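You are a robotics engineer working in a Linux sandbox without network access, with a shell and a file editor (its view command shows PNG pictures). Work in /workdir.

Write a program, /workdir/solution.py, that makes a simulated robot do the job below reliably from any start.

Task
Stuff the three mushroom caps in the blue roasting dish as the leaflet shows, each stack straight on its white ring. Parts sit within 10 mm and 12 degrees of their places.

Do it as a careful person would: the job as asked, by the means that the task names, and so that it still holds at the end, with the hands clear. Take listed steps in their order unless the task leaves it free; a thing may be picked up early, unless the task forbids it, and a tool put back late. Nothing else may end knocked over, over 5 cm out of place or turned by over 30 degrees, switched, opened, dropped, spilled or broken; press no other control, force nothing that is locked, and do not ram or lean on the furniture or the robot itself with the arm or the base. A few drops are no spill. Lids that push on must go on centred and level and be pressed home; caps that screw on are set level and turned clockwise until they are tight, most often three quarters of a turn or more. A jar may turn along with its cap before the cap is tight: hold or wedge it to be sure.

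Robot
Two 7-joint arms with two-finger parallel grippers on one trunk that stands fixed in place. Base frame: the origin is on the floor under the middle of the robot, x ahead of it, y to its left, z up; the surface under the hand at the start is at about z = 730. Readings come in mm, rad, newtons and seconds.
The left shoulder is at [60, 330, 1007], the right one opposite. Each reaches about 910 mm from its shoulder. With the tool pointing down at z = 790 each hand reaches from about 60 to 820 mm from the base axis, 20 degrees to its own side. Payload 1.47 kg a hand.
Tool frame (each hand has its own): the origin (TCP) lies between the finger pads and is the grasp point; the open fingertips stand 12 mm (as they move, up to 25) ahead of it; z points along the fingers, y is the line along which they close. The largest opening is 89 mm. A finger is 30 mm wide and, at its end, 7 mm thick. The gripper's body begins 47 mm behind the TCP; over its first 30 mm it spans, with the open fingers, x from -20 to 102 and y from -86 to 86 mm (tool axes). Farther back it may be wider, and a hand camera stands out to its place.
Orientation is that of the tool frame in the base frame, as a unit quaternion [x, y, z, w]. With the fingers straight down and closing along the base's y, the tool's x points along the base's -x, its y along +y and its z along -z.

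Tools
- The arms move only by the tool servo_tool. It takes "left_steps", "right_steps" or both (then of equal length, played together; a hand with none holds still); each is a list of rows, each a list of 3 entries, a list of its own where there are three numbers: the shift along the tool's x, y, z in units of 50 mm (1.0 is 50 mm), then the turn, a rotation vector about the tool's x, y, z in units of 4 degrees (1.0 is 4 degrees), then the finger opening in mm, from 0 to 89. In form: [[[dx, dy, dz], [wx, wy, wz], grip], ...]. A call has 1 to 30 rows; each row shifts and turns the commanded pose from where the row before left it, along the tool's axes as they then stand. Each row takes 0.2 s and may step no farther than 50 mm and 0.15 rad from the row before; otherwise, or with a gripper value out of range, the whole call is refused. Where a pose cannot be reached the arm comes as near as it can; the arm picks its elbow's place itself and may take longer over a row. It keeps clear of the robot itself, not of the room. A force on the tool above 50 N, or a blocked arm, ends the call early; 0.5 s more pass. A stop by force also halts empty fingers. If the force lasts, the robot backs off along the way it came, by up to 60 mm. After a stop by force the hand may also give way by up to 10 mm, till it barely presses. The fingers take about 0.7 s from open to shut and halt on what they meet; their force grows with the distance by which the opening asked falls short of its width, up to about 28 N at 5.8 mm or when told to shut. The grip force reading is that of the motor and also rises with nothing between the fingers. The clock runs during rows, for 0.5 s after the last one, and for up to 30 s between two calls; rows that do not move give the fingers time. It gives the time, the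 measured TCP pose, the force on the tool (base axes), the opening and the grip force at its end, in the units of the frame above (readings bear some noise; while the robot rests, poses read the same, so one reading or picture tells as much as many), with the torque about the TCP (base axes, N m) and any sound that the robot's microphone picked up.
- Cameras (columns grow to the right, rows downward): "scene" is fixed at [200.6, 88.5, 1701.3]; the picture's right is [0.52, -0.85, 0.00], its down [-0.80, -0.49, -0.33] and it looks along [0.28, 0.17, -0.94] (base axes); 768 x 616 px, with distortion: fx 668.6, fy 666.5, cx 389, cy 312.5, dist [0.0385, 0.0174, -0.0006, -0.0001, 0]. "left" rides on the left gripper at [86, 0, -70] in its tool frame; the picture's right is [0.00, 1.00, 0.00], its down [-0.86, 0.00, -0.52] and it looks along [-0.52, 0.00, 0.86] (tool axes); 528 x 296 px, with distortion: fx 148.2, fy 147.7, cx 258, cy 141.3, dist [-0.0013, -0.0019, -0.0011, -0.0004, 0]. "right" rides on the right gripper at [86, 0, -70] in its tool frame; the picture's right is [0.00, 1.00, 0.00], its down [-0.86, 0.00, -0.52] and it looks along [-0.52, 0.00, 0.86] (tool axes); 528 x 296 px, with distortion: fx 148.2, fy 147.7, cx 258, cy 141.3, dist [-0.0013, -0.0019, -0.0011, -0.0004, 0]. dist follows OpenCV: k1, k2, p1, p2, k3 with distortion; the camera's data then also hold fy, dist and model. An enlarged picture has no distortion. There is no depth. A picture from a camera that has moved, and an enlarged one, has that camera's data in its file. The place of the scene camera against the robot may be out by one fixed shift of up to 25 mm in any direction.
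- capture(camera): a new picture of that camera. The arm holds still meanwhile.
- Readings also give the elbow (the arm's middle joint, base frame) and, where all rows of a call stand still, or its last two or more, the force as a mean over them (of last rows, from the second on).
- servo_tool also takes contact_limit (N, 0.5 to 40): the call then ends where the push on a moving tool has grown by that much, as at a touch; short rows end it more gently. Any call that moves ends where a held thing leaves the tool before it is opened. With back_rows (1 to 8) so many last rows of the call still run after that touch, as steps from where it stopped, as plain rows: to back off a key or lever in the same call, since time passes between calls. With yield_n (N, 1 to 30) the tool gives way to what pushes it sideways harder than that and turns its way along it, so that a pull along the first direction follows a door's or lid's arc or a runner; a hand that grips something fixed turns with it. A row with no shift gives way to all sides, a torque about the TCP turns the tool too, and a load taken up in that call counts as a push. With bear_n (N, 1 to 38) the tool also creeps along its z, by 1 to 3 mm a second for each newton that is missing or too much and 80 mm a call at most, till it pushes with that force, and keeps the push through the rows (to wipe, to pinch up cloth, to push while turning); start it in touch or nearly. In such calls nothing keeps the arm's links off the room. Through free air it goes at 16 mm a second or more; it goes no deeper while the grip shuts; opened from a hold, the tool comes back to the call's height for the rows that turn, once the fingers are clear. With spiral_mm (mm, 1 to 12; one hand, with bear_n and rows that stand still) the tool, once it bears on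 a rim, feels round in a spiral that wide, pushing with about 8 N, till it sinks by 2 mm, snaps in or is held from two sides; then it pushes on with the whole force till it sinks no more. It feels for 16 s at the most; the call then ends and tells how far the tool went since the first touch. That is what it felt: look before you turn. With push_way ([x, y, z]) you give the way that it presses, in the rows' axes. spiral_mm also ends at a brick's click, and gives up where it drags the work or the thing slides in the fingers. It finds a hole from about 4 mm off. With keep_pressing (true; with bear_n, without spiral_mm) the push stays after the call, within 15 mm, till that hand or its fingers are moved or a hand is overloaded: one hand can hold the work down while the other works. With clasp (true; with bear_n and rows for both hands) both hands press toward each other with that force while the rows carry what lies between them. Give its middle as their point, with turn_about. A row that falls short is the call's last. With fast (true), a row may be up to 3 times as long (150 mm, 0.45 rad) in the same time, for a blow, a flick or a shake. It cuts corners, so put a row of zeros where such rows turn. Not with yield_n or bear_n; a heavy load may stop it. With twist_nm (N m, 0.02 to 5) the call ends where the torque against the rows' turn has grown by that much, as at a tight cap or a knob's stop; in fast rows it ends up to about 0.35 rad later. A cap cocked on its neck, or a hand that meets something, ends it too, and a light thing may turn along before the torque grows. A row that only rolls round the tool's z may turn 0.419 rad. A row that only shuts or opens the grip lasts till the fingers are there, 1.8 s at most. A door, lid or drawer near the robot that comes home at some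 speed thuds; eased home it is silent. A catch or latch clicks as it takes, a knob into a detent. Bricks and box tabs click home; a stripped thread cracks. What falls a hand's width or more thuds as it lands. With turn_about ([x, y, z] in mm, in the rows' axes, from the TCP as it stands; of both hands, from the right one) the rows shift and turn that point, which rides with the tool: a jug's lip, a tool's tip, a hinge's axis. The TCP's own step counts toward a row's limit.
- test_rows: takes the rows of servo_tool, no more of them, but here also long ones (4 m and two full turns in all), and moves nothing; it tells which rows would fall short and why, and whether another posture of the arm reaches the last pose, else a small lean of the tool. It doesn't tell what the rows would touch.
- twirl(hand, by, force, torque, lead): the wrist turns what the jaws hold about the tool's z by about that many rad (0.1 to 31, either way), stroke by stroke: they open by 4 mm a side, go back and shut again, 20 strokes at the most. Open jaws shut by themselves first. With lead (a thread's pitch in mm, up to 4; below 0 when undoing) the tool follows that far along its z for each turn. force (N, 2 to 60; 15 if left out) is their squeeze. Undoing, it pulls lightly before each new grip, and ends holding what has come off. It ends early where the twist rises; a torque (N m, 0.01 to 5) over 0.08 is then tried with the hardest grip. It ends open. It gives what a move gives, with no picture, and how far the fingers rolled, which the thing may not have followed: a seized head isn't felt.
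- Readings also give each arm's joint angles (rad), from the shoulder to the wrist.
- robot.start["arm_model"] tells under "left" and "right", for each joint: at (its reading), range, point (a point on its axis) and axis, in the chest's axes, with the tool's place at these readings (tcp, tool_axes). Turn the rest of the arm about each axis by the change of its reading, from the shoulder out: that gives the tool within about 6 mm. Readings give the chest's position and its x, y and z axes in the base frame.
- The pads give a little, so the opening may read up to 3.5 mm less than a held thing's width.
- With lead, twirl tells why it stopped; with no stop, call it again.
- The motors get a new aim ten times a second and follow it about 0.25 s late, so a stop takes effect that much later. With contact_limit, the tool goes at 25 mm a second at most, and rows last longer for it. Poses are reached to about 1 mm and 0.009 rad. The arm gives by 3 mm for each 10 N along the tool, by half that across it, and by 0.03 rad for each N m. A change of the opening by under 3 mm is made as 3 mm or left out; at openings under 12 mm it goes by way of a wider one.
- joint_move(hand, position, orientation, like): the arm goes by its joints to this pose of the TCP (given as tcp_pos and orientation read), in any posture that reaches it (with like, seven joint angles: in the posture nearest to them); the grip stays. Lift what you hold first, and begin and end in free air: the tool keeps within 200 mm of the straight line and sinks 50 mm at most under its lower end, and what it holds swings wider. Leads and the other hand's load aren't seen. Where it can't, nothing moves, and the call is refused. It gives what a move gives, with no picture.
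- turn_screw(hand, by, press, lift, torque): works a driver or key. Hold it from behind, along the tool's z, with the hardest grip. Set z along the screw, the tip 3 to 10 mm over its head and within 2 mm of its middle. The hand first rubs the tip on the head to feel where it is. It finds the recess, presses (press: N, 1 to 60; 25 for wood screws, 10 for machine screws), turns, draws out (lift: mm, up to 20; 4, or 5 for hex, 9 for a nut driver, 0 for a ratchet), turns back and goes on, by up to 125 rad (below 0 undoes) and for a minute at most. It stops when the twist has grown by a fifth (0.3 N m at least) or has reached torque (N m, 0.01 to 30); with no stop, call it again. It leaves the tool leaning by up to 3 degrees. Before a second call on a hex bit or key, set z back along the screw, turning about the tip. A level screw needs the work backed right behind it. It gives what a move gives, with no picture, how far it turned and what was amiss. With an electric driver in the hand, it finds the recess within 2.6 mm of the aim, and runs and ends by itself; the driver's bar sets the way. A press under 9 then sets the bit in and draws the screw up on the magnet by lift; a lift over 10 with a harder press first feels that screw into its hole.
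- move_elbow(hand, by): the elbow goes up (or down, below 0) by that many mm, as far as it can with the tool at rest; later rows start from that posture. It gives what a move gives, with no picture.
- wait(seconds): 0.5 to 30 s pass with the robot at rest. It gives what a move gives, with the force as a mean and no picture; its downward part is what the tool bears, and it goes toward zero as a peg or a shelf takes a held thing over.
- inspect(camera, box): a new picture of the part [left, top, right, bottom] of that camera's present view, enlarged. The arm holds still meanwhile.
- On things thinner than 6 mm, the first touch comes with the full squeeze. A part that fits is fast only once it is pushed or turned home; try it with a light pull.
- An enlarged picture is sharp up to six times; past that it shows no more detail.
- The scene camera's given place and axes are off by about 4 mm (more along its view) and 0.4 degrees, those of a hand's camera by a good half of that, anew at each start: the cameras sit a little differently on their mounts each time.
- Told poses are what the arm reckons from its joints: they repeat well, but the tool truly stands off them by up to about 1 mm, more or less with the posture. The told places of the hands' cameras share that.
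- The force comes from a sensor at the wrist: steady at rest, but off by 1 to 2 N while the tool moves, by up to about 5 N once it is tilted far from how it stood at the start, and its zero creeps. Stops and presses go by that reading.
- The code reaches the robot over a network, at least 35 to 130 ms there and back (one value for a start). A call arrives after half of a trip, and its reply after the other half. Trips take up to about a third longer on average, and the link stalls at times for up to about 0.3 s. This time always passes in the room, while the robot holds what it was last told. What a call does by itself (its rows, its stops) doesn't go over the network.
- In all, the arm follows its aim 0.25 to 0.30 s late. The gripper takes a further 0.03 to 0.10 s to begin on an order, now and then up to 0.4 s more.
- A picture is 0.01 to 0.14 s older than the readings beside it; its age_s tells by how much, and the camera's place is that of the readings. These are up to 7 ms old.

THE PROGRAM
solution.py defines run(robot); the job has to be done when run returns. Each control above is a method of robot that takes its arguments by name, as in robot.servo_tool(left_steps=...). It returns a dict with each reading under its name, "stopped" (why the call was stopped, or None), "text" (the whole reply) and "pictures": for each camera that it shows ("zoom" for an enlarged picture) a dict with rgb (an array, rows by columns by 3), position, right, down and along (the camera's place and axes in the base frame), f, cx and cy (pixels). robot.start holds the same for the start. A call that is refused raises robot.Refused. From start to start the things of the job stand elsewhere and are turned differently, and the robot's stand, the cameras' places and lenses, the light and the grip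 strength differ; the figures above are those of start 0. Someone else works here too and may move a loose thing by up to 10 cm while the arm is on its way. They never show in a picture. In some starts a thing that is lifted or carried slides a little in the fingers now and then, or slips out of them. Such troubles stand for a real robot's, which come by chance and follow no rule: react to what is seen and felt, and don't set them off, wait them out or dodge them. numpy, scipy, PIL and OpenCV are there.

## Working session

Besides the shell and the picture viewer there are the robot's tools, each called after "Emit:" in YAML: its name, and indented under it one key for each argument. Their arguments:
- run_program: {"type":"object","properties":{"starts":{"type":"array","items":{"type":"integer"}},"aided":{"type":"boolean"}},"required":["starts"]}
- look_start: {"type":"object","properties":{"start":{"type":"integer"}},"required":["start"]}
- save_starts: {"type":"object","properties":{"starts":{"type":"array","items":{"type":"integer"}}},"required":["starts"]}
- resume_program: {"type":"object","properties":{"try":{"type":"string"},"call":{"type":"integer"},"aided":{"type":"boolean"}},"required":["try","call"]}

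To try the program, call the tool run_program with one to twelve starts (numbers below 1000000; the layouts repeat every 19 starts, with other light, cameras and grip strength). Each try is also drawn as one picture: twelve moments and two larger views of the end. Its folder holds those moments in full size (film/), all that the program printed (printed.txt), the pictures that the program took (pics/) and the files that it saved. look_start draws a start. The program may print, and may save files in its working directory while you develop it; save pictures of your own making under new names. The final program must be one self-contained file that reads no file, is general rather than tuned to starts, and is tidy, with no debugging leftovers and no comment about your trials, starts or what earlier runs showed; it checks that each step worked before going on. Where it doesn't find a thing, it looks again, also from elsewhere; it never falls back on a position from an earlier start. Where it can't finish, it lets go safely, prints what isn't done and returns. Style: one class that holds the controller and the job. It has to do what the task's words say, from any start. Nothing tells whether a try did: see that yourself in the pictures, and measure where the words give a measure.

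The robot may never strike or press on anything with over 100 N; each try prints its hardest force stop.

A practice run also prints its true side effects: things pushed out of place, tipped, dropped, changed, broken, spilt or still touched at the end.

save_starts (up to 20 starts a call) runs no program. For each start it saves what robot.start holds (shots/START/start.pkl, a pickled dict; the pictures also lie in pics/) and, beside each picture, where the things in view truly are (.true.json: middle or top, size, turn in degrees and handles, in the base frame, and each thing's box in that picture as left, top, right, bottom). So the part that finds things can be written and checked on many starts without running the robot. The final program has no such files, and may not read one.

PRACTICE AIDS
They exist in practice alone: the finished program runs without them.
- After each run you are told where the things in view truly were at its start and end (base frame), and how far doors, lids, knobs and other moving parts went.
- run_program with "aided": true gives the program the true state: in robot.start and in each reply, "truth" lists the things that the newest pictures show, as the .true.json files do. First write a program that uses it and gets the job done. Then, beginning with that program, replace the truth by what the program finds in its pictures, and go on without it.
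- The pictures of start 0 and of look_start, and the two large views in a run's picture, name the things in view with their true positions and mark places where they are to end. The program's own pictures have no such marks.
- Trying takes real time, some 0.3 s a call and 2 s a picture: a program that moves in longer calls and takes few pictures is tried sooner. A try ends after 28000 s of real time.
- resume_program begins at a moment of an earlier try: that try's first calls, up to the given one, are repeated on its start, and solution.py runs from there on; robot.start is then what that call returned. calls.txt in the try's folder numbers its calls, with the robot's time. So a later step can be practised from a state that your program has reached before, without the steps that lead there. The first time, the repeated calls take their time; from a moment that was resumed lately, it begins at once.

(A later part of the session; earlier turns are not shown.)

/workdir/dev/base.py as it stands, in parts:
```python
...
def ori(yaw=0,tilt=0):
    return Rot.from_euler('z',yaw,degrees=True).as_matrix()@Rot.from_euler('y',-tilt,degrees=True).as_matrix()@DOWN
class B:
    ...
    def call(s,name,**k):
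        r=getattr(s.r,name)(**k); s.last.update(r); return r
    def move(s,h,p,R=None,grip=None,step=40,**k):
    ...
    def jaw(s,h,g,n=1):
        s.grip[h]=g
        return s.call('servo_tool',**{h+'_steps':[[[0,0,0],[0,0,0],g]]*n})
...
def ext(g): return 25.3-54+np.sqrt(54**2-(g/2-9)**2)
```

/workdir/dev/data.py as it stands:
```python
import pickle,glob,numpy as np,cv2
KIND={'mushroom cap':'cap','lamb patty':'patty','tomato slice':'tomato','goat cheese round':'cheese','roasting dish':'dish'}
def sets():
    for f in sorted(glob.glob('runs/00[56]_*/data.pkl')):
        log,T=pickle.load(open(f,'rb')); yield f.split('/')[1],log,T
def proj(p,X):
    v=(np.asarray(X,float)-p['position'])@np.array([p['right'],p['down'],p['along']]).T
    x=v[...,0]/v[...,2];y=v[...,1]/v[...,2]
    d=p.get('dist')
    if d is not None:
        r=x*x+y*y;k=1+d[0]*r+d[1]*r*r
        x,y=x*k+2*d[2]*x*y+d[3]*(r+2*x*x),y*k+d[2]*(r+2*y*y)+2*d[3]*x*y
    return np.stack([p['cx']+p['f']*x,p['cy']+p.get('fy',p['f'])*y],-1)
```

```bash
cd /workdir && cat runs/013_start0/log.txt
```

```text
 0.8s 47.4/0 47.4/0 47.4/0 47.4/0 47.4/0 47.4/0 47.4/0 (0.0s)
 1.4s 47.4/0 47.4/0 47.4/0 47.4/0 47.4/0 47.4/0 47.4/0 (0.0s)
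 1.4s 46.6/0 46.6/0 46.6/0 46.6/0 46.6/0 (0.0s)
 2.0s 44.0/0 44.0/0 44.0/0 44.0/0 44.0/0 44.0/0 44.0/0 (0.0s)
 2.4s 48.8/0 48.8/0 48.8/0 48.8/0 48.8/0 48.8/0 48.8/0 (0.0s)
 1.9s 48.8/0 48.8/0 48.8/0 48.8/0 48.8/0 48.8/0 48.8/0 (0.0s)
 1.4s 45.9/3 45.9/3 45.9/3 45.9/3 45.9/3 45.9/3 45.9/3 45.9/3 45.9/3 45.9/3 45.9/3 45.9/3 45.9/3 45.9/3 45.9/3 45.9/3 45.9/3 45.9/3 45.9/3 45.9/3 45.9/3 (0.0s)
 1.6s 41.1/9 41.1/9 41.1/9 41.1/9 41.1/9 41.1/9 41.1/9 41.1/9 41.1/9 41.1/9 41.1/9 41.1/9 41.1/9 41.1/9 41.1/9 41.1/9 41.1/9 41.1/9 41.1/9 41.1/9 41.1/9 (0.0s)
 0.8s 48.5/8 48.5/8 48.5/8 48.5/8 48.5/8 48.5/8 48.5/8 48.5/8 48.5/8 48.5/8 48.5/8 48.5/8 48.5/8 48.5/8 48.5/8 48.5/8 48.5/8 48.5/8 48.5/8 48.5/8 48.5/8 (0.0s)
 1.3s 47.4/0 47.4/0 47.4/0 47.4/0 47.4/0 47.4/0 47.4/0 47.4/0 47.4/0 47.4/0 47.4/0 47.4/0 47.4/0 47.4/0 47.4/0 47.4/0 47.4/0 47.4/0 47.4/0 47.4/0 47.4/0 (0.0s)
 1.3s 47.7/1 47.7/1 47.7/1 47.7/1 47.7/1 47.7/1 47.7/1 47.7/1 47.7/1 47.7/1 47.7/1 47.7/1 47.7/1 47.7/1 47.7/1 47.7/1 47.7/1 47.7/1 47.7/1 47.7/1 47.7/1 (0.0s)
 1.4s 46.6/2 46.6/2 46.6/2 46.6/2 46.6/2 46.6/2 46.6/2 46.6/2 46.6/2 46.6/2 46.6/2 46.6/2 46.6/2 46.6/2 46.6/2 46.6/2 46.6/2 46.6/2 46.6/2 46.6/2 46.6/2 (0.0s)
 1.4s 42.2/4 42.2/4 42.2/4 42.2/4 42.2/4 42.2/4 42.2/4 42.2/4 42.2/4 42.2/4 42.2/4 42.2/4 42.2/4 42.2/4 42.2/4 42.2/4 42.2/4 42.2/4 42.2/4 42.2/4 42.2/4 (0.0s)
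 1.9s 47.7/1! 47.7/1 47.7/1 47.7/1 47.7/1 47.7/1 47.7/1 47.7/1 47.7/1 47.7/1 47.7/1 47.7/1 47.7/1 47.7/1 47.7/1 47.7/1 47.7/1 47.7/1 47.7/1 47.7/1 47.7/1 (0.0s)
```

```bash
cd /workdir && cp dev/base.py solution.py && cat >> solution.py <<'EOF'
def run(robot):
    b=B(robot); out=open('log.txt','w'); h='left'
    b.move('right',[250,-570,1020],ori(-90))
    def rd():
        l=b.last; return ' %.1f/%.0f%s'%(l[h+'_grip_width'],l[h+'_gripper_force'],'!' if l['stopped'] else '')
    def rows(gs,d):
        b.grip[h]=gs[-1]; t0=b.last['time']
        b.call('servo_tool',left_steps=[[[d*(-1)**i/50,0,0],[0,0,0],g] for i,g in enumerate(gs)])
        return ' %.1fs'%(b.last['time']-t0)+rd()
    P=[367,134]; R=ori(30); z=752-10.5+ext(47)
    b.move(h,P+[850],R,grip=66)
    b.move(h,P+[z],R,step=10)
    for gs in ([51],[50],[49],[48],[47,48.4],[46],[46,47.4],[44],[44,45.4],[42],[40]):
        print(gs,file=out)
        for k in range(5):
            txt=rows(gs,0)
            for j in range(2): b.call('wait',seconds=0.5); txt+=rd()
            print('  ',txt,end=' |',file=out); rows([66],0)
        print(file=out); b.move(h,P+[z],R)
    out.close()
EOF
```

```text
(no output)
```

Emit:
run_program:
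  starts: [0]
  aided: true

```text
start 0: the program ran to its end; ended at 275 s after 234 calls; force stops 0; side effects: stuff tomato2 broken; picture: runs/014_start0/film.png
truly, at the start (base frame, mm): roasting dish middle [638.0, 213.0, 741.0], turned -93.0 degrees; mushroom cap middle [485.0, 366.0, 745.0], turned 91.0 degrees; lamb patty middle [464.0, -48.0, 747.0], turned 89.0 degrees; tomato slice middle [404.0, 467.0, 736.0], turned -14.0 degrees; goat cheese round middle [324.0, 52.0, 746.0], turned -164.0 degrees; mushroom cap middle [479.0, 202.0, 745.0], turned 126.0 degrees; lamb patty middle [547.0, -80.0, 747.0], turned 8.0 degrees; tomato slice middle [326.0, 220.0, 745.0], turned 149.0 degrees; goat cheese round middle [332.0, -21.0, 748.0], turned -52.0 degrees; mushroom cap middle [469.0, 58.0, 745.0], turned -175.0 degrees; lamb patty middle [644.0, -41.0, 747.0], turned -46.0 degrees; tomato slice middle [367.0, 134.0, 746.0], turned 140.0 degrees; goat cheese round middle [399.0, -100.0, 748.0], turned 163.0 degrees; lamb skewer middle [594.0, 487.0, 829.0], turned 90.0 degrees; topping board middle [367.0, 115.0, 735.0], turned -90.0 degrees; lamb skewer middle [658.0, 487.0, 829.0], turned 137.0 degrees
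truly, at the end (base frame, mm): roasting dish middle [638.0, 213.0, 741.0], turned -93.0 degrees; mushroom cap middle [485.0, 366.0, 745.0], turned 91.0 degrees; lamb patty middle [464.0, -48.0, 747.0], turned 89.0 degrees; tomato slice middle [404.0, 467.0, 736.0], turned -14.0 degrees; goat cheese round middle [322.0, 51.0, 745.0], turned -165.0 degrees; mushroom cap middle [479.0, 202.0, 745.0], turned 126.0 degrees; lamb patty middle [547.0, -80.0, 747.0], turned 8.0 degrees; tomato slice middle [324.0, 220.0, 744.0], turned 149.0 degrees; goat cheese round middle [333.0, -21.0, 748.0], turned -52.0 degrees; mushroom cap middle [469.0, 58.0, 745.0], turned -175.0 degrees; lamb patty middle [644.0, -41.0, 747.0], turned -46.0 degrees; tomato slice middle [373.0, 137.0, 746.0], turned 144.0 degrees; goat cheese round middle [400.0, -100.0, 748.0], turned 163.0 degrees; topping board middle [368.0, 115.0, 735.0], turned -90.0 degrees; patty board middle [547.0, -48.0, 734.0], turned -91.0 degrees; mixing wheel middle [392.0, -375.0, 754.0], turned 90.0 degrees
```

```bash
cd /workdir && cat runs/014_start0/log.txt
```

```text
[51]
    1.0s 51.1/0 51.1/0 51.1/0 |    1.0s 51.1/0 51.1/0 51.1/0 |    1.1s 51.1/1 51.1/0 51.1/1 |    1.0s 51.4/1 51.4/0 51.4/0 |    1.0s 51.4/0 51.4/1 51.4/0 |
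[50]
    1.0s 50.0/1 50.0/1 50.0/0 |    1.0s 50.3/1 50.0/1 50.0/0 |    1.1s 45.1/0 50.3/1 50.3/1 |    1.3s 52.5/0 50.0/1 49.6/1 |    1.0s 50.0/0 50.0/1 50.0/0 |
[49]
    1.3s 49.6/1 49.2/1 49.2/1 |    1.2s 48.8/2 48.8/1 48.8/1 |    1.0s 49.2/1 49.2/1 49.2/1 |    1.2s 49.6/1 49.2/1 49.2/1 |    1.2s 48.8/2 48.8/0 48.8/1 |
[48]
    1.0s 48.5/2 48.5/1 48.5/2 |    1.6s 48.8/0! 48.8/1 48.8/0 |    1.1s 48.5/2 48.5/1 48.5/1 |    1.0s 47.4/13 48.5/1 48.5/1 |    2.0s 48.1/0! 48.5/1 48.5/1 |
[47, 48.4]
    2.0s 49.2/1 49.2/1 49.2/0 |    1.3s 48.1/2 47.7/1 47.7/1 |    1.6s 49.6/3! 48.8/1 48.8/1 |    1.7s 49.2/1 49.2/0 49.2/1 |    1.2s 48.1/1 47.7/2 47.7/2 |
[46]
    2.2s 43.3/17! 46.6/2 46.6/2 |    1.8s 46.6/1! 47.4/2 47.4/1 |    1.0s 47.4/2 46.6/2 46.6/2 |    1.2s 45.5/4 45.1/3 45.1/3 |    1.2s 46.6/2 46.6/2 46.6/2 |
[46, 47.4]
    1.9s 48.5/1 48.5/0 48.5/1 |    1.2s 47.4/2 47.4/2 47.4/1 |    1.5s 46.6/2 46.6/1 46.6/2 |    2.0s 48.5/1 48.5/1 48.5/1 |    2.0s 48.5/1 48.5/1 48.5/1 |
[44]
    1.1s 43.3/22 42.2/0 44.0/3 |    1.1s 45.1/3 44.8/3 44.8/3 |    1.3s 44.8/3 44.8/3 44.8/2 |    1.2s 44.8/3 44.8/2 44.8/3 |    2.0s 46.6/3! 46.2/5 44.0/3 |
[44, 45.4]
    2.1s 46.2/1 46.2/1 46.2/1 |    1.5s 47.4/5! 45.9/1 45.9/1 |    1.2s 44.8/3 44.8/2 44.8/3 |    1.8s 45.9/0! 46.2/1 46.2/1 |    1.9s 46.2/1 46.2/1 46.2/1 |
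[42]
    1.6s 44.8/0 42.5/3 42.5/3 |    1.5s 43.3/3 43.3/2 43.3/2 |    1.0s 43.3/3 43.3/2 43.3/2 |    1.0s 43.3/4 42.9/3 42.9/3 |    1.0s 43.3/4 42.9/2 42.9/2 |
[40]
    1.6s 40.7/5 40.7/4 40.7/4 |    1.7s 40.7/11 40.7/5 40.3/3 |    1.2s 38.9/23 36.6/2 40.7/3 |    1.7s 42.2/0 36.3/5 40.3/3 |    1.8s 42.9/2! 42.5/6 42.2/5 |
```

```bash
cd /workdir && cp dev/base.py solution.py && cat >> solution.py <<'EOF'
def run(robot):
    b=B(robot); out=open('log.txt','w'); h='left'
    b.move('right',[250,-570,1020],ori(-90)); b.move('left',[250,570,1020],ori(90))
    b.call('capture',camera='scene'); T=b.last['truth']
    t=[t for t in T if t['name']=='tomato slice' and t['tilt']<3 and t['centre'][2]>745][0]
    def rd():
        l=b.last; return ' %.1f/%.0f%s'%(l[h+'_grip_width'],l[h+'_gripper_force'],'!' if l['stopped'] else '')
    def rows(gs,d=0,w=0,**k):
        b.grip[h]=gs[-1]; t0=b.last['time']
        b.call('servo_tool',left_steps=[[[d*(-1)**i/50,0,0],[0,0,w*(-1)**(i*2//len(gs))/4],g] for i,g in enumerate(gs)],**k)
        return ' %.1fs'%(b.last['time']-t0)+rd()
    P=t['centre'][:2]; R=ori(30); z=752-10.5+ext(47)
    b.move(h,P+[850],R,grip=66)
    b.move(h,P+[z],R,step=10)
    for name,gs,k in (('only',[47],{}),('turn2',[47]*2,dict(w=3)),('turn8',[47]*8,dict(w=2)),('limit',[47],dict(contact_limit=20)),('yield',[47],dict(yield_n=20)),('fast',[47]*2,dict(fast=True,w=3))):
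        print(name,file=out)
        for i in range(7):
            try: txt=rows(gs,**k)
            except robot.Refused as e: print(e,file=out); break
            for j in range(2): b.call('wait',seconds=0.5); txt+=rd()
            print('  ',txt,end=' |',file=out); rows([66])
        print(file=out); b.call('capture',camera=h)
        P=min((u['centre'] for u in b.last['truth'] if u['name']==t['name']),key=lambda u:np.hypot(u[0]-P[0],u[1]-P[1]))[:2]
        b.move(h,P+[z],R)
    out.close()
EOF
```

```text
(no output)
```

Emit:
run_program:
  starts: [0,5]
  aided: true

```text
start 0: the program ran to its end; ended at 215 s after 185 calls; force stops 0; side effects: none; picture: runs/015_start0/film.png
truly, at the start (base frame, mm): roasting dish middle [638.0, 213.0, 741.0], turned -93.0 degrees; mushroom cap middle [485.0, 366.0, 745.0], turned 91.0 degrees; lamb patty middle [464.0, -48.0, 747.0], turned 89.0 degrees; tomato slice middle [404.0, 467.0, 736.0], turned -14.0 degrees; goat cheese round middle [324.0, 52.0, 746.0], turned -164.0 degrees; mushroom cap middle [479.0, 202.0, 745.0], turned 126.0 degrees; lamb patty middle [547.0, -80.0, 747.0], turned 8.0 degrees; tomato slice middle [326.0, 220.0, 745.0], turned 149.0 degrees; goat cheese round middle [332.0, -21.0, 748.0], turned -52.0 degrees; mushroom cap middle [469.0, 58.0, 745.0], turned -175.0 degrees; lamb patty middle [644.0, -41.0, 747.0], turned -46.0 degrees; tomato slice middle [367.0, 134.0, 746.0], turned 140.0 degrees; goat cheese round middle [399.0, -100.0, 748.0], turned 163.0 degrees; lamb skewer middle [594.0, 487.0, 829.0], turned 90.0 degrees; topping board middle [367.0, 115.0, 735.0], turned -90.0 degrees; lamb skewer middle [658.0, 487.0, 829.0], turned 137.0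 degrees
truly, at the end (base frame, mm): roasting dish middle [638.0, 213.0, 741.0], turned -93.0 degrees; mushroom cap middle [485.0, 366.0, 745.0], turned 91.0 degrees; lamb patty middle [464.0, -48.0, 747.0], turned 89.0 degrees; tomato slice middle [404.0, 467.0, 736.0], turned -14.0 degrees; goat cheese round middle [323.0, 52.0, 745.0], turned -165.0 degrees; mushroom cap middle [479.0, 202.0, 745.0], turned 126.0 degrees; lamb patty middle [547.0, -80.0, 747.0], turned 8.0 degrees; tomato slice middle [324.0, 220.0, 744.0], turned 149.0 degrees; goat cheese round middle [332.0, -21.0, 748.0], turned -52.0 degrees; mushroom cap middle [469.0, 58.0, 745.0], turned -175.0 degrees; lamb patty middle [644.0, -41.0, 747.0], turned -46.0 degrees; tomato slice middle [371.0, 136.0, 746.0], turned 137.0 degrees; goat cheese round middle [399.0, -100.0, 748.0], turned 163.0 degrees; topping board middle [367.0, 115.0, 735.0], turned -90.0 degrees; patty board middle [547.0, -48.0, 734.0], turned -91.0 degrees; mixing wheel middle [392.0, -375.0, 754.0], turned 90.0 degrees

start 5: the program ran to its end; ended at 205 s after 185 calls; force stops 0; side effects: none; picture: runs/015_start5/film.png
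truly, at the start (base frame, mm): roasting dish middle [533.0, 56.0, 741.0], turned -95.0 degrees; mushroom cap middle [383.0, 203.0, 745.0], turned 79.0 degrees; lamb patty middle [393.0, -198.0, 747.0], turned 88.0 degrees; tomato slice middle [270.0, 182.0, 746.0], turned 30.0 degrees; goat cheese round middle [267.0, -95.0, 748.0], turned 90.0 degrees; mushroom cap middle [371.0, 62.0, 745.0], turned 153.0 degrees; lamb patty middle [476.0, -201.0, 747.0], turned 158.0 degrees; tomato slice middle [224.0, 92.0, 744.0], turned 175.0 degrees; goat cheese round middle [252.0, -160.0, 748.0], turned 8.0 degrees; mushroom cap middle [370.0, -89.0, 745.0], turned -170.0 degrees; lamb patty middle [559.0, -203.0, 747.0], turned -132.0 degrees; tomato slice middle [267.0, -16.0, 746.0], turned 140.0 degrees; goat cheese round middle [267.0, -227.0, 748.0], turned 90.0 degrees; shaker lid middle [377.0, -432.0, 766.0], turned 90.0 degrees; patty board middle [476.0, -201.0, 734.0], turned -92.0 degrees; shaker beaker middle [480.0, -530.0, 796.0], turned -90.0 degrees
truly, at the end (base frame, mm): roasting dish middle [533.0, 56.0, 741.0], turned -95.0 degrees; mushroom cap middle [383.0, 203.0, 745.0], turned 79.0 degrees; lamb patty middle [393.0, -198.0, 747.0], turned 88.0 degrees; tomato slice middle [271.0, 179.0, 746.0], turned 45.0 degrees; goat cheese round middle [267.0, -95.0, 748.0], turned 90.0 degrees; mushroom cap middle [371.0, 62.0, 745.0], turned 153.0 degrees; lamb patty middle [476.0, -201.0, 747.0], turned 158.0 degrees; tomato slice middle [222.0, 92.0, 744.0], turned 175.0 degrees; goat cheese round middle [252.0, -160.0, 748.0], turned 8.0 degrees; mushroom cap middle [370.0, -89.0, 745.0], turned -170.0 degrees; lamb patty middle [559.0, -203.0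, 747.0], turned -132.0 degrees; tomato slice middle [267.0, -16.0, 746.0], turned 140.0 degrees; goat cheese round middle [267.0, -227.0, 748.0], turned 90.0 degrees; topping board middle [267.0, -35.0, 735.0], turned -90.0 degrees; mixing wheel middle [292.0, -525.0, 754.0], turned 90.0 degrees; lamb skewer middle [494.0, 337.0, 829.0], turned 90.0 degrees
```

```bash
cd /workdir && cat runs/015_start0/log.txt runs/015_start5/log.txt
```

```text
only
    1.2s 45.9/3 45.9/2 45.9/3 |    1.8s 47.7/1! 47.7/2 47.7/1 |    1.0s 47.7/2 47.4/2 47.7/2 |    1.8s 47.7/1! 47.7/1 47.7/1 |    1.7s 47.7/1! 47.7/1 47.7/1 |    1.6s 49.6/0! 46.6/0 47.7/1 |    1.8s 49.6/0! 47.4/1 47.7/1 |
turn2
    1.0s 46.6/10 47.7/4 46.2/2 |    1.2s 48.5/0 43.3/14 47.7/1 |    1.1s 45.9/12 44.8/18 47.7/1 |    1.1s 46.2/12 47.7/1 47.4/2 |    1.6s 47.4/1! 47.7/1 47.4/1 |    1.1s 43.7/17 47.4/1 47.4/1 |    1.1s 46.2/3 45.9/2 45.9/2 |
turn8
    2.2s 47.4/1 47.4/2 47.4/1 |    1.8s 47.7/1! 47.7/1 47.7/1 |    1.8s 48.5/4! 47.4/1 47.4/1 |    1.8s 47.7/1! 47.7/1 47.7/0 |    2.2s 47.4/1 47.4/1 47.4/1 |    2.3s 45.5/1 45.5/2 45.5/2 |    1.9s 47.4/0! 47.4/1 47.4/1 |
limit
    1.7s 47.7/1! 47.7/1 47.7/1 |    1.1s 46.2/11 44.4/17 48.1/1 |    1.0s 47.7/2 47.7/2 47.7/1 |    1.6s 48.1/3! 47.4/6 47.4/1 |    1.0s 45.9/3 45.5/3 45.5/3 |    1.1s 45.9/17 48.1/1 48.1/1 |    1.1s 47.7/2 47.7/1 47.7/1 |
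yield
    1.9s 47.7/2! 47.7/1 47.7/1 |    1.2s 47.4/1 47.4/2 47.4/2 |    1.2s 45.9/3 45.9/2 45.9/3 |    1.0s 47.4/2 47.4/1 47.4/2 |    1.5s 45.5/2 45.5/2 45.5/2 |    1.1s 47.4/2 47.4/2 47.4/2 |    1.1s 45.9/4 45.9/1 45.9/2 |
fast
    1.0s 47.7/2 47.7/2 47.7/1 |    1.0s 45.5/17 48.1/1 48.1/1 |    1.1s 47.7/2 47.7/1 47.7/1 |    1.1s 45.9/4 45.5/2 45.9/2 |    1.0s 45.9/4 45.5/3 45.5/2 |    1.1s 45.5/4 45.1/3 45.5/3 |    1.0s 46.6/9 48.1/1 48.1/1 |
only
    1.1s 47.6/2 48.0/2 48.0/2 |    1.0s 47.6/2 47.6/2 47.6/2 |    1.3s 48.0/2 47.6/2 47.6/2 |    1.8s 48.0/2! 48.0/2 48.0/2 |    1.0s 47.6/2 47.6/2 47.6/2 |    1.0s 48.0/2 47.6/1 47.6/1 |    1.6s 47.6/1 47.6/2 47.6/2 |
turn2
    1.4s 48.0/1 48.0/1 48.0/1 |    1.0s 47.6/2 47.6/2 47.6/2 |    1.1s 48.0/4 47.6/2 47.6/1 |    1.6s 47.6/1 47.6/2 47.6/1 |    1.0s 48.0/2 48.0/2 48.0/2 |    1.1s 48.0/2 47.6/2 47.6/2 |    1.6s 48.0/1 48.0/1 48.0/1 |
turn8
    2.2s 47.6/1 47.6/2 47.6/2 |    2.2s 47.6/1 47.6/1 47.6/2 |    2.2s 47.2/1 47.2/1 47.2/2 |    2.2s 47.6/1 47.6/1 47.6/1 |    2.2s 47.2/2 47.2/1 47.2/1 |    2.2s 47.6/1 47.6/1 47.6/2 |    1.8s 47.6/1! 47.6/1 47.6/2 |
limit
    1.0s 48.0/2 47.2/2 47.2/1 |    1.0s 48.0/2 48.0/2 48.0/2 |    1.0s 47.6/2 47.6/2 47.6/2 |    1.0s 48.0/2 47.6/1 47.6/2 |    1.0s 48.0/2 47.6/2 47.6/2 |    1.0s 47.6/2 47.6/2 47.2/1 |    1.0s 48.0/2 48.0/2 48.0/1 |
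yield
    1.2s 47.6/2 47.6/2 47.6/1 |    1.0s 48.0/2 47.6/1 47.6/1 |    1.0s 48.0/2 47.6/2 47.6/1 |    1.0s 48.0/2 48.0/2 48.0/1 |    1.0s 47.6/2 47.6/1 47.6/2 |    1.0s 48.0/2 47.6/1 47.6/1 |    1.8s 47.2/2 47.6/2 47.6/1 |
fast
    1.1s 48.0/2 47.2/2 47.2/1 |    1.0s 48.0/2 48.0/1 48.0/2 |    1.0s 47.6/2 47.6/2 47.6/1 |    1.0s 48.0/2 48.0/2 48.0/2 |    1.0s 47.6/2 47.6/2 47.6/2 |    1.6s 47.6/2 48.0/1 48.0/1 |    1.0s 47.6/2 47.6/2 47.6/2 |
```

```bash
cd /workdir && cp dev/base.py solution.py && cat >> solution.py <<'EOF'
def run(robot):
    b=B(robot); out=open('log.txt','w')
    b.move('right',[250,-570,1020],ori(-90)); b.move('left',[250,570,1020],ori(90))
    b.call('capture',camera='scene'); T=b.last['truth']
    todo=[t for t in T if t['name'] in('lamb patty','tomato slice') and t['tilt']<3]
    cm={'lamb':[('wedge',54),('close',56),('close',55)],'toma':[('wedge',48),('close',50),('wedge',47)]}
    for i,t in enumerate(todo):
        c=np.array(t['centre']); h='left' if c[1]>0 else 'right'; s=1 if h=='left' else -1
        if np.hypot(c[0]-60,c[1]-330*s)>700: continue
        dia,ht=t['size'][0],t['size'][2]; top=t['foot_top_z'][1]
        depth=12 if dia>55 else 10.5; mode,g=cm[t['name'][:4]].pop(0)
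        P=list(c[:2]); z=top-depth+ext(g)
        def rd():
            l=b.last; return ' %.1f/%.1f%s'%(l[h+'_grip_width'],l[h+'_gripper_force'],'!' if l['stopped'] else '')
        txt='%s %s %d'%(t['name'][:4],mode,g)
        for k,yaw in enumerate([30,50,70,90,110,130,150,170]):
            R=ori(s*yaw)
            if k==0: b.move(h,P+[900],R,grip=dia+14)
            b.move(h,P+[800],R,grip=dia+14); txt+='\n  '
            if mode=='wedge':
                b.jaw(h,g); b.move(h,P+[z+depth+3],R); f0=b.last[h+'_wrist_force'][2]
                for dz in (depth-2,depth-5,0):
                    b.move(h,P+[z+dz],R,step=1.5); txt+=rd()+'(%.1f)'%(b.last[h+'_wrist_force'][2]-f0)
            else:
                b.move(h,P+[z],R,step=10,contact_limit=4)
                t0=b.last['time']; b.jaw(h,g); txt+=' %.1fs'%(b.last['time']-t0)+rd()
            b.call('wait',seconds=.5); txt+=rd(); b.call('wait',seconds=.5); txt+=rd()
            b.move(h,P+[z+30],R,step=10); txt+=' ^'+rd(); b.call('wait',seconds=2); txt+=rd()
            b.call('capture',camera=h); q=min((u['centre'] for u in b.last['truth'] if u['name']==t['name']),key=lambda u:np.hypot(*(np.array(u[:2])-c[:2])))
            txt+=' dz%.0f (%.0f)'%(q[2]-c[2],b.last[h+'_tcp_pos'][2]-z)
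            b.move(h,P+[z+1],R,step=5); b.jaw(h,dia+14); b.move(h,P+[800],R)
            b.call('capture',camera=h); P=min((u['centre'] for u in b.last['truth'] if u['name']==t['name']),key=lambda u:np.hypot(*(np.array(u[:2])-c[:2])))[:2]
        b.move(h,P+[900],R); b.move(h,[250,570*s,1020],ori(90*s)); print(txt,file=out)
    out.close()
EOF
```

```text
(no output)
```

Emit:
run_program:
  starts: [0]
  aided: true

```text
start 0: the program ran to its end; ended at 698 s after 546 calls; force stops 0; side effects: stuff tomato0 broken; picture: runs/016_start0/film.png
truly, at the start (base frame, mm): roasting dish middle [638.0, 213.0, 741.0], turned -93.0 degrees; mushroom cap middle [485.0, 366.0, 745.0], turned 91.0 degrees; lamb patty middle [464.0, -48.0, 747.0], turned 89.0 degrees; tomato slice middle [404.0, 467.0, 736.0], turned -14.0 degrees; goat cheese round middle [324.0, 52.0, 746.0], turned -164.0 degrees; mushroom cap middle [479.0, 202.0, 745.0], turned 126.0 degrees; lamb patty middle [547.0, -80.0, 747.0], turned 8.0 degrees; tomato slice middle [326.0, 220.0, 745.0], turned 149.0 degrees; goat cheese round middle [332.0, -21.0, 748.0], turned -52.0 degrees; mushroom cap middle [469.0, 58.0, 745.0], turned -175.0 degrees; lamb patty middle [644.0, -41.0, 747.0], turned -46.0 degrees; tomato slice middle [367.0, 134.0, 746.0], turned 140.0 degrees; goat cheese round middle [399.0, -100.0, 748.0], turned 163.0 degrees; lamb skewer middle [594.0, 487.0, 829.0], turned 90.0 degrees; topping board middle [367.0, 115.0, 735.0], turned -90.0 degrees; lamb skewer middle [658.0, 487.0, 829.0], turned 137.0 degrees
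truly, at the end (base frame, mm): roasting dish middle [638.0, 213.0, 741.0], turned -93.0 degrees; mushroom cap middle [485.0, 366.0, 745.0], turned 91.0 degrees; lamb patty middle [469.0, -49.0, 747.0], turned 86.0 degrees; tomato slice middle [330.0, 453.0, 733.0], turned -17.0 degrees; goat cheese round middle [324.0, 52.0, 746.0], turned -164.0 degrees; mushroom cap middle [479.0, 202.0, 745.0], turned 126.0 degrees; lamb patty middle [547.0, -79.0, 747.0], turned 8.0 degrees; tomato slice middle [326.0, 220.0, 745.0], turned 149.0 degrees; goat cheese round middle [332.0, -21.0, 748.0], turned -52.0 degrees; mushroom cap middle [469.0, 58.0, 745.0], turned -175.0 degrees; lamb patty middle [644.0, -42.0, 747.0], turned -48.0 degrees; tomato slice middle [367.0, 135.0, 746.0], turned 141.0 degrees; goat cheese round middle [399.0, -100.0, 748.0], turned 163.0 degrees; mixing wheel middle [392.0, -375.0, 754.0], turned 90.0 degrees; lamb skewer middle [589.0, 551.0, 829.0], turned -176.0 degrees; lamb skewer middle [591.0, 613.0, 829.0], turned -82.0 degrees
```

```bash
cd /workdir && cat runs/016_start0/log.txt
```

```text
lamb wedge 54
   54.0/0.1(-0.6) 54.0/0.0(-0.6) 54.8/2.6(3.9) 55.1/2.5 55.1/3.0 ^ 54.0/0.0 54.0/0.0 dz0 (27)
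   53.6/0.1(0.2) 53.6/0.1(-0.3) 54.8/2.3(4.4) 54.8/2.6 54.8/2.7 ^ 53.6/0.2 53.6/0.1 dz0 (28)
   53.6/0.1(0.0) 53.6/0.2(0.2) 54.8/3.0(5.3) 54.8/2.5 54.8/3.0 ^ 53.6/0.2 53.6/0.1 dz0 (27)
   54.4/0.0(0.2) 54.4/0.1(0.2) 56.2/0.1(0.3) 54.0/1.6 54.0/1.4 ^ 54.0/1.8 54.0/1.3 dz30 (30)
   54.0/0.1(0.2) 54.0/0.0(-0.1) 54.8/1.7(1.9) 54.4/1.2 54.4/1.3 ^ 54.4/0.7 54.4/1.0 dz28 (29)
   54.4/0.1(0.2) 54.4/0.1(0.2) 52.2/20.8(4.1) 54.4/2.1 54.4/1.6 ^ 54.4/2.1 54.4/1.9 dz30 (30)
   54.4/0.1(-0.1) 54.4/0.0(0.3) 63.3/1.4(-0.3) 54.8/2.3 54.8/2.7 ^ 54.4/0.6 53.6/0.0 dz0 (30)
   54.0/0.0(-0.2) 54.0/0.1(-0.2) 50.3/16.0(3.9) 54.0/1.1 54.0/0.9 ^ 54.0/1.2 54.0/0.6 dz29 (29)
toma wedge 48
   48.1/0.1(0.2) 48.1/0.0(0.0) 48.1/0.1(-0.1) 48.1/0.1 48.1/0.1 ^ 48.1/0.0 48.1/0.1 dz0 (30)
   48.1/0.1(1.3) 48.5/1.7(8.3) 47.7/5.1(20.6) 47.7/5.5 47.7/5.3 ^ 48.5/0.1! 48.5/0.1 dz-2 (22)
   47.7/0.1(0.4) 47.7/0.1(2.6) 48.8/3.4(13.3) 48.8/3.2 48.8/2.9 ^ 47.7/0.1! 47.7/0.1 dz-2 (25)
   47.7/0.0(0.1) 47.7/0.0(0.0) 49.2/4.7(12.1) 49.2/4.1 49.2/4.1 ^ 47.7/0.1! 47.7/0.0 dz-2 (23)
   47.7/0.0(0.0) 47.7/0.1(0.7) 49.2/3.9(12.0) 49.2/4.1 49.2/4.6 ^ 47.7/0.1! 47.7/0.1 dz-2 (22)
   47.7/0.1(0.1) 47.7/0.1(-0.2) 48.8/2.4(12.7) 48.8/2.4 48.8/3.1 ^ 48.1/0.2! 47.7/0.1 dz-3 (24)
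   48.1/0.1(0.0) 48.1/0.1(0.4) 49.2/3.3(10.7) 48.8/2.3 48.8/2.6 ^ 47.7/0.1! 47.7/0.0 dz-3 (22)
   48.1/0.0(0.1) 48.1/0.5(0.5) 48.1/4.8(12.3) 48.8/2.8 48.8/2.6 ^ 47.7/0.0! 47.7/0.0 dz-3 (21)
lamb close 56
   1.1s 56.2/0.1 56.2/0.7 56.2/0.4 ^ 56.2/0.0 56.2/0.2 dz31 (30)
   1.0s 56.2/0.9 56.2/0.5 56.2/0.2 ^ 56.2/0.4 56.2/0.7 dz30 (30)
   1.1s 57.0/0.9 57.0/0.5 57.0/0.2 ^ 57.0/0.6 57.0/0.4 dz30 (30)
   1.0s 55.9/1.3 55.9/1.2 55.9/1.0 ^ 55.9/0.3 55.9/0.1 dz31 (30)
   1.1s 55.9/0.0 55.9/0.3 55.9/0.0 ^ 55.9/0.3 55.9/0.3 dz31 (30)
   1.1s 55.9/0.9 56.2/1.1 56.2/0.4 ^ 56.2/0.8 56.2/0.6 dz30 (29)
   1.0s 56.2/0.8 56.2/0.3 56.2/0.3 ^ 56.2/0.4 56.2/0.8 dz31 (30)
   1.1s 56.2/0.4 56.2/0.1 56.2/0.8 ^ 56.2/0.1 56.2/0.1 dz31 (30)
lamb close 55
   1.7s 54.8/0.0! 55.1/0.2 55.1/0.2 ^ 55.1/0.2 55.1/0.1 dz31 (29)
   1.0s 55.1/0.4 55.1/0.5 55.1/0.0 ^ 55.1/0.1 55.1/0.1 dz30 (29)
   1.0s 55.5/0.2 55.1/0.7 55.1/1.0 ^ 55.1/0.2 55.1/0.7 dz29 (29)
   1.1s 55.5/0.1 55.5/1.0 55.5/1.2 ^ 55.5/0.2 55.5/0.0 dz31 (30)
   1.1s 55.1/0.8 55.1/1.5 55.1/1.5 ^ 55.1/1.2 55.1/1.1 dz29 (29)
   1.6s 54.8/0.3! 54.8/1.1 54.8/0.0 ^ 54.8/0.9 54.8/1.0 dz30 (30)
   1.1s 55.1/0.2 55.1/0.1 55.1/0.7 ^ 54.8/0.0 54.8/0.1 dz0 (30)
   1.0s 55.1/0.6 55.1/0.5 55.1/0.5 ^ 55.1/0.6 55.1/0.4 dz31 (30)
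toma close 50
   1.1s 50.3/1.0 50.0/0.5 50.0/0.6 ^ 50.0/0.7 50.0/0.1 dz29 (30)
   1.0s 50.3/0.8 50.0/0.6 50.0/0.7 ^ 50.0/0.0 50.0/0.6 dz31 (30)
   1.1s 47.4/17.4 50.3/0.3 50.3/0.6 ^ 50.3/0.2! 50.3/0.3 dz7 (7)
   1.6s 52.5/0.0! 50.0/0.9 50.0/1.1 ^ 49.6/0.9 49.6/0.7 dz30 (30)
   1.1s 50.0/1.2 50.0/0.8 50.0/0.7 ^ 50.0/0.4 50.0/0.0 dz29 (29)
   1.2s 50.0/0.4 50.0/0.2 50.0/0.3 ^ 50.0/0.5 50.0/0.1 dz30 (30)
   1.0s 50.0/0.7 50.0/0.2 50.0/0.9 ^ 50.0/0.3 50.0/0.7 dz30 (30)
   1.2s 48.8/1.7 48.5/1.3 48.5/0.7 ^ 48.5/1.0 48.5/1.0 dz30 (30)
```

```bash
cd /workdir && cat > /tmp/i.py <<'EOF'
import sys; sys.path.insert(0,'dev')
from data import *
import json
for n,log,T in sets():
    print(n,len(log),type(log[0]),type(T))
    import collections
    e=log[0]; print(e.keys() if isinstance(e,dict) else [type(x) for x in e])
    for e in log[:16]:
        print({k:(v if k not in('pic',) and np.size(v)<5 else '...') for k,v in e.items()} if isinstance(e,dict) else [x if np.size(x)<5 and not isinstance(x,dict) else '..' for x in e])
    print(len(T), T[0] if isinstance(T,list) else list(T.items())[0])
    break
EOF
python3 /tmp/i.py | cut -c1-260; cat dev/t6.py; sed -n 1,30p dev/t2.py; python3 - <<'EOF'
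import json,glob
for s in range(19):
    T={}
    for c in('scene','left','right'):
        d=json.load(open(f'/workdir/shots/{s}/pics/000_{c}.true.json'))
        for t in (d if isinstance(d,list) else list(d.values())[-1]): T[(t['name'],tuple(t['centre']))]=t
    g=lambda n:[tuple(int(x) for x in k[1][:2])+((t['tilt'],) if t['tilt'] else ()) for k,t in T.items() if k[0]==n]
    print(s,g('roasting dish'),len(g('mushroom cap')),'P',g('lamb patty'),'T',g('tomato slice'),'C',g('goat cheese round'))
EOF
```

```text
005_start10 55 <class 'dict'> <class 'dict'>
dict_keys(['tag', 'cam', 'hand', 'pic', 'truth', 'grip', 'pose'])
{'tag': 'start', 'cam': 'scene', 'hand': None, 'pic': '...', 'truth': '...', 'grip': {'left': 88.8, 'right': 88.8}, 'pose': None}
{'tag': 'start', 'cam': 'right', 'hand': None, 'pic': '...', 'truth': '...', 'grip': {'left': 88.8, 'right': 88.8}, 'pose': None}
{'tag': 'start', 'cam': 'left', 'hand': None, 'pic': '...', 'truth': '...', 'grip': {'left': 88.8, 'right': 88.8}, 'pose': None}
{'tag': 'scene', 'cam': 'scene', 'hand': None, 'pic': '...', 'truth': '...', 'grip': {'left': 88.8, 'right': 88.8}, 'pose': None}
import sys;sys.path.insert(0,'dev')
from data import *; from vis import *; from tile import tile
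v=V(); M=pickle.load(open('dev/mount.pkl','rb')); ims=[]
def mk(name,e):
    w=v.make_view(e['pic'],e['pose'],e['grip'][e['hand']]); w.position=w.position+e['pose'][1]@M[name,e['hand']]; return w
for name,log,T in list(sets())[:9]:
    D=np.array([t for k,t in T.items() if 'dish' in k[0]][0]['centre'])
    W=[mk(name,e) for e in log if e['tag']=='survey']
    P=np.concatenate([v.stereo(W[i],W[i+1]) for i in range(0,8,2)])
    P=P[(P[:,2]>700)]; P=P[np.argsort(P[:,2])]
    im=np.zeros((400,560,3),np.uint8)
    q=np.c_[(D[1]+520-P[:,1])/2,(D[0]+380-P[:,0])/2].astype(int); ok=(q>=0).all(1)&(q<[560,400]).all(1)
    col=cv2.applyColorMap(((P[:,2]-780)/250*255).clip(0,255).astype(np.uint8)[:,None],cv2.COLORMAP_JET)[:,0]
    col[P[:,2]<785]=70
    im[q[ok,1],q[ok,0]]=col[ok]
    for k,t in T.items():
        if k[0] in KIND: cv2.circle(im,(int((D[1]+520-k[2])/2),int((D[0]+380-k[1])/2)),int(t['size'][1]/4),(255,255,255),1)
    cv2.putText(im,name,(5,390),0,.5,(0,255,0)); ims.append(im)
tile(ims,'pics/a.png',3,560)
import sys;sys.path.insert(0,'dev')
from data import *; from vis import *; from tile import tile
import collections,time
v=V(); st=collections.defaultdict(list); ims=[]
M=pickle.load(open('dev/mount.pkl','rb'));SEL=[0,1,2];kinds=sys.argv[1].split(',')
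for a in sys.argv[2:]: exec(a)
rng=np.random.default_rng(1)
for name,log,T in sets():
    G=collections.defaultdict(list)
    for e in log:
        if e['tag'][0]=='look': G[e['tag'][1]].append(e)
    for k,es in G.items():
        kind=KIND[k[0]]; t=T[k]
        if kind not in kinds: continue
        views=[v.make_view(e['pic'],e['pose'],e['grip'][e['hand']]) for e in es]
        for w,e in zip(views,es): w.position=w.position+e['pose'][1]@M[name,e['hand']]
        views=[views[i] for i in SEL if i<len(views)] if len(views)==3 else views
        c=np.array(t['centre']); g=c+np.r_[rng.normal(size=2)*4,0]; g[2]=745
        t0=time.time(); f=v.fit(kind,views,g); dt=time.time()-t0
        tilt=np.degrees(np.arccos(f.normal[2]))
        st[kind].append((*(f.centre-c),tilt-t['tilt'],f.quality,t['tilt']))
        if np.linalg.norm(f.centre-c)>3 or abs(tilt-t['tilt'])>5:
            print(name,kind,es[0]['hand'],(f.centre-c).round(1),round(tilt),t['tilt'],round(f.quality,2))
            for w in (views*3)[:3]:
                im=w.rgb[...,::-1].copy(); P,_=v.outline(kind,w,f.centre[None],f.normal[None])
                for q in v.project(w,P[0]): cv2.circle(im,(int(q[0]+.5),int(q[1]+.5)),1,(0,255,0),-1)
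                ims.append(im[:,116:412])
np.set_printoptions(precision=2,suppress=True,linewidth=200)
for k in st:
    a=np.array(st[k]); print(k,len(a),'mean',a.mean(0),'sd',a.std(0),'q',np.percentile(a[:,4],[0,10,50]),'flat tilt',np.percentile(a[a[:,5]==0,3],[50,90,100]),'tilted',a[a[:,5]>0,3].round(0),dt)
0 [(638, 213)] 3 P [(464, -48), (547, -80), (644, -41)] T [(404, 467), (326, 220, 22), (367, 134)] C [(324, 52, 31), (332, -21), (399, -100)]
1 [(695, 112)] 3 P [(493, -162), (606, -156), (708, -188)] T [(417, 200), (385, 68), (506, 368)] C [(383, -17), (373, -106, 29), (364, -177, 18)]
2 [(579, 31)] 3 P [(414, -299, 13), (529, -281), (705, -274)] T [(324, 208), (287, 120), (317, -66)] C [(317, -145), (317, -211), (317, -277)]
3 [(581, 154)] 3 P [(417, -93), (501, -138, 19), (602, -134)] T [(296, 312, 13), (303, 188), (295, 99)] C [(413, -158), (317, -61), (270, -157, 24)]
4 [(691, 136)] 3 P [(510, -149, 13), (600, -93), (765, -121)] T [(417, 250), (453, 382), (417, 84)] C [(417, 5), (417, -61), (388, -143)]
5 [(533, 56)] 3 P [(393, -198), (476, -201), (559, -203)] T [(270, 182), (224, 92, 20), (267, -16)] C [(267, -95), (252, -160), (267, -227)]
6 [(729, 204)] 3 P [(580, -61), (662, -60), (782, -98)] T [(507, 477), (467, 217), (467, 134)] C [(467, 55), (438, -17), (440, -94)]
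7 [(651, 135)] 3 P [(465, -144, 19), (559, -96), (667, -148, 13)] T [(359, 363), (367, 167), (326, 71, 22)] C [(348, -10), (367, -74), (332, -148)]
8 [(691, 110)] 3 P [(515, -198), (607, -211, 15), (738, -213, 15)] T [(382, 184), (498, 414), (417, 34)] C [(417, -45), (417, -111), (417, -177)]
9 [(726, 97)] 3 P [(550, -219), (650, -193), (741, -244, 15)] T [(421, 187, 19), (467, 67), (467, -16)] C [(467, -95), (467, -161), (466, -240)]
10 [(664, 72)] 3 P [(530, -242, 17), (634, -231), (832, -154)] T [(415, 132), (389, 236), (379, 8)] C [(407, -98), (405, -164), (403, -230)]
11 [(686, 57)] 3 P [(687, -217), (600, -193), (826, -171)] T [(477, 297), (388, 80), (417, -16)] C [(381, -94), (495, -215), (433, -266, 30)]
12 [(575, 124)] 3 P [(413, -200, 13), (515, -144), (607, -197, 14)] T [(301, 221), (277, 120, 24), (317, 34)] C [(317, -45), (317, -111), (340, -204)]
13 [(634, 51)] 3 P [(467, -193), (607, -186), (786, -218)] T [(361, 195, 21), (344, 108), (341, 19)] C [(318, -104, 21), (391, -214), (319, -240, 22)]
14 [(694, 62)] 3 P [(503, -253, 18), (609, -207), (790, -184)] T [(386, 257), (417, 67), (417, -16)] C [(417, -95), (417, -161), (417, -227)]
15 [(623, 77)] 3 P [(437, -251, 12), (533, -195), (651, -216)] T [(337, 167), (367, 67), (320, -27, 18)] C [(367, -95), (348, -156), (318, -236, 22)]
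16 [(583, 59)] 3 P [(417, -193), (528, -170), (624, -186)] T [(316, 272), (317, 67), (317, -16)] C [(293, 146), (307, -168), (317, -227)]
17 [(523, 178)] 3 P [(337, -124), (489, -125), (579, -105, 18)] T [(304, 409), (222, 168, 19), (267, 84)] C [(267, 5), (267, -61), (267, -127)]
18 [(700, 120)] 3 P [(517, -143), (593, -195, 15), (674, -116)] T [(486, 357), (388, 162), (414, 58)] C [(439, -145), (415, -87), (379, -161)]Traceback (most recent call last):
    return a.size
           ^^^^^^
AttributeError: 'tuple' object has no attribute 'size'

During handling of the above exception, another exception occurred:

Traceback (most recent call last):
  File "/tmp/i.py", line 9, in <module>
    print({k:(v if k not in('pic',) and np.size(v)<5 else '...') for k,v in e.items()} if isinstance(e,dict) else [x if np.size(x)<5 and not isinstance(x,dict) else '..' for x in e])
                                        ~~~~~~~^^^
ValueError: setting an array element with a sequence. The requested array has an inhomogeneous shape after 2 dimensions. The detected shape was (2, 3) + inhomogeneous part.
```

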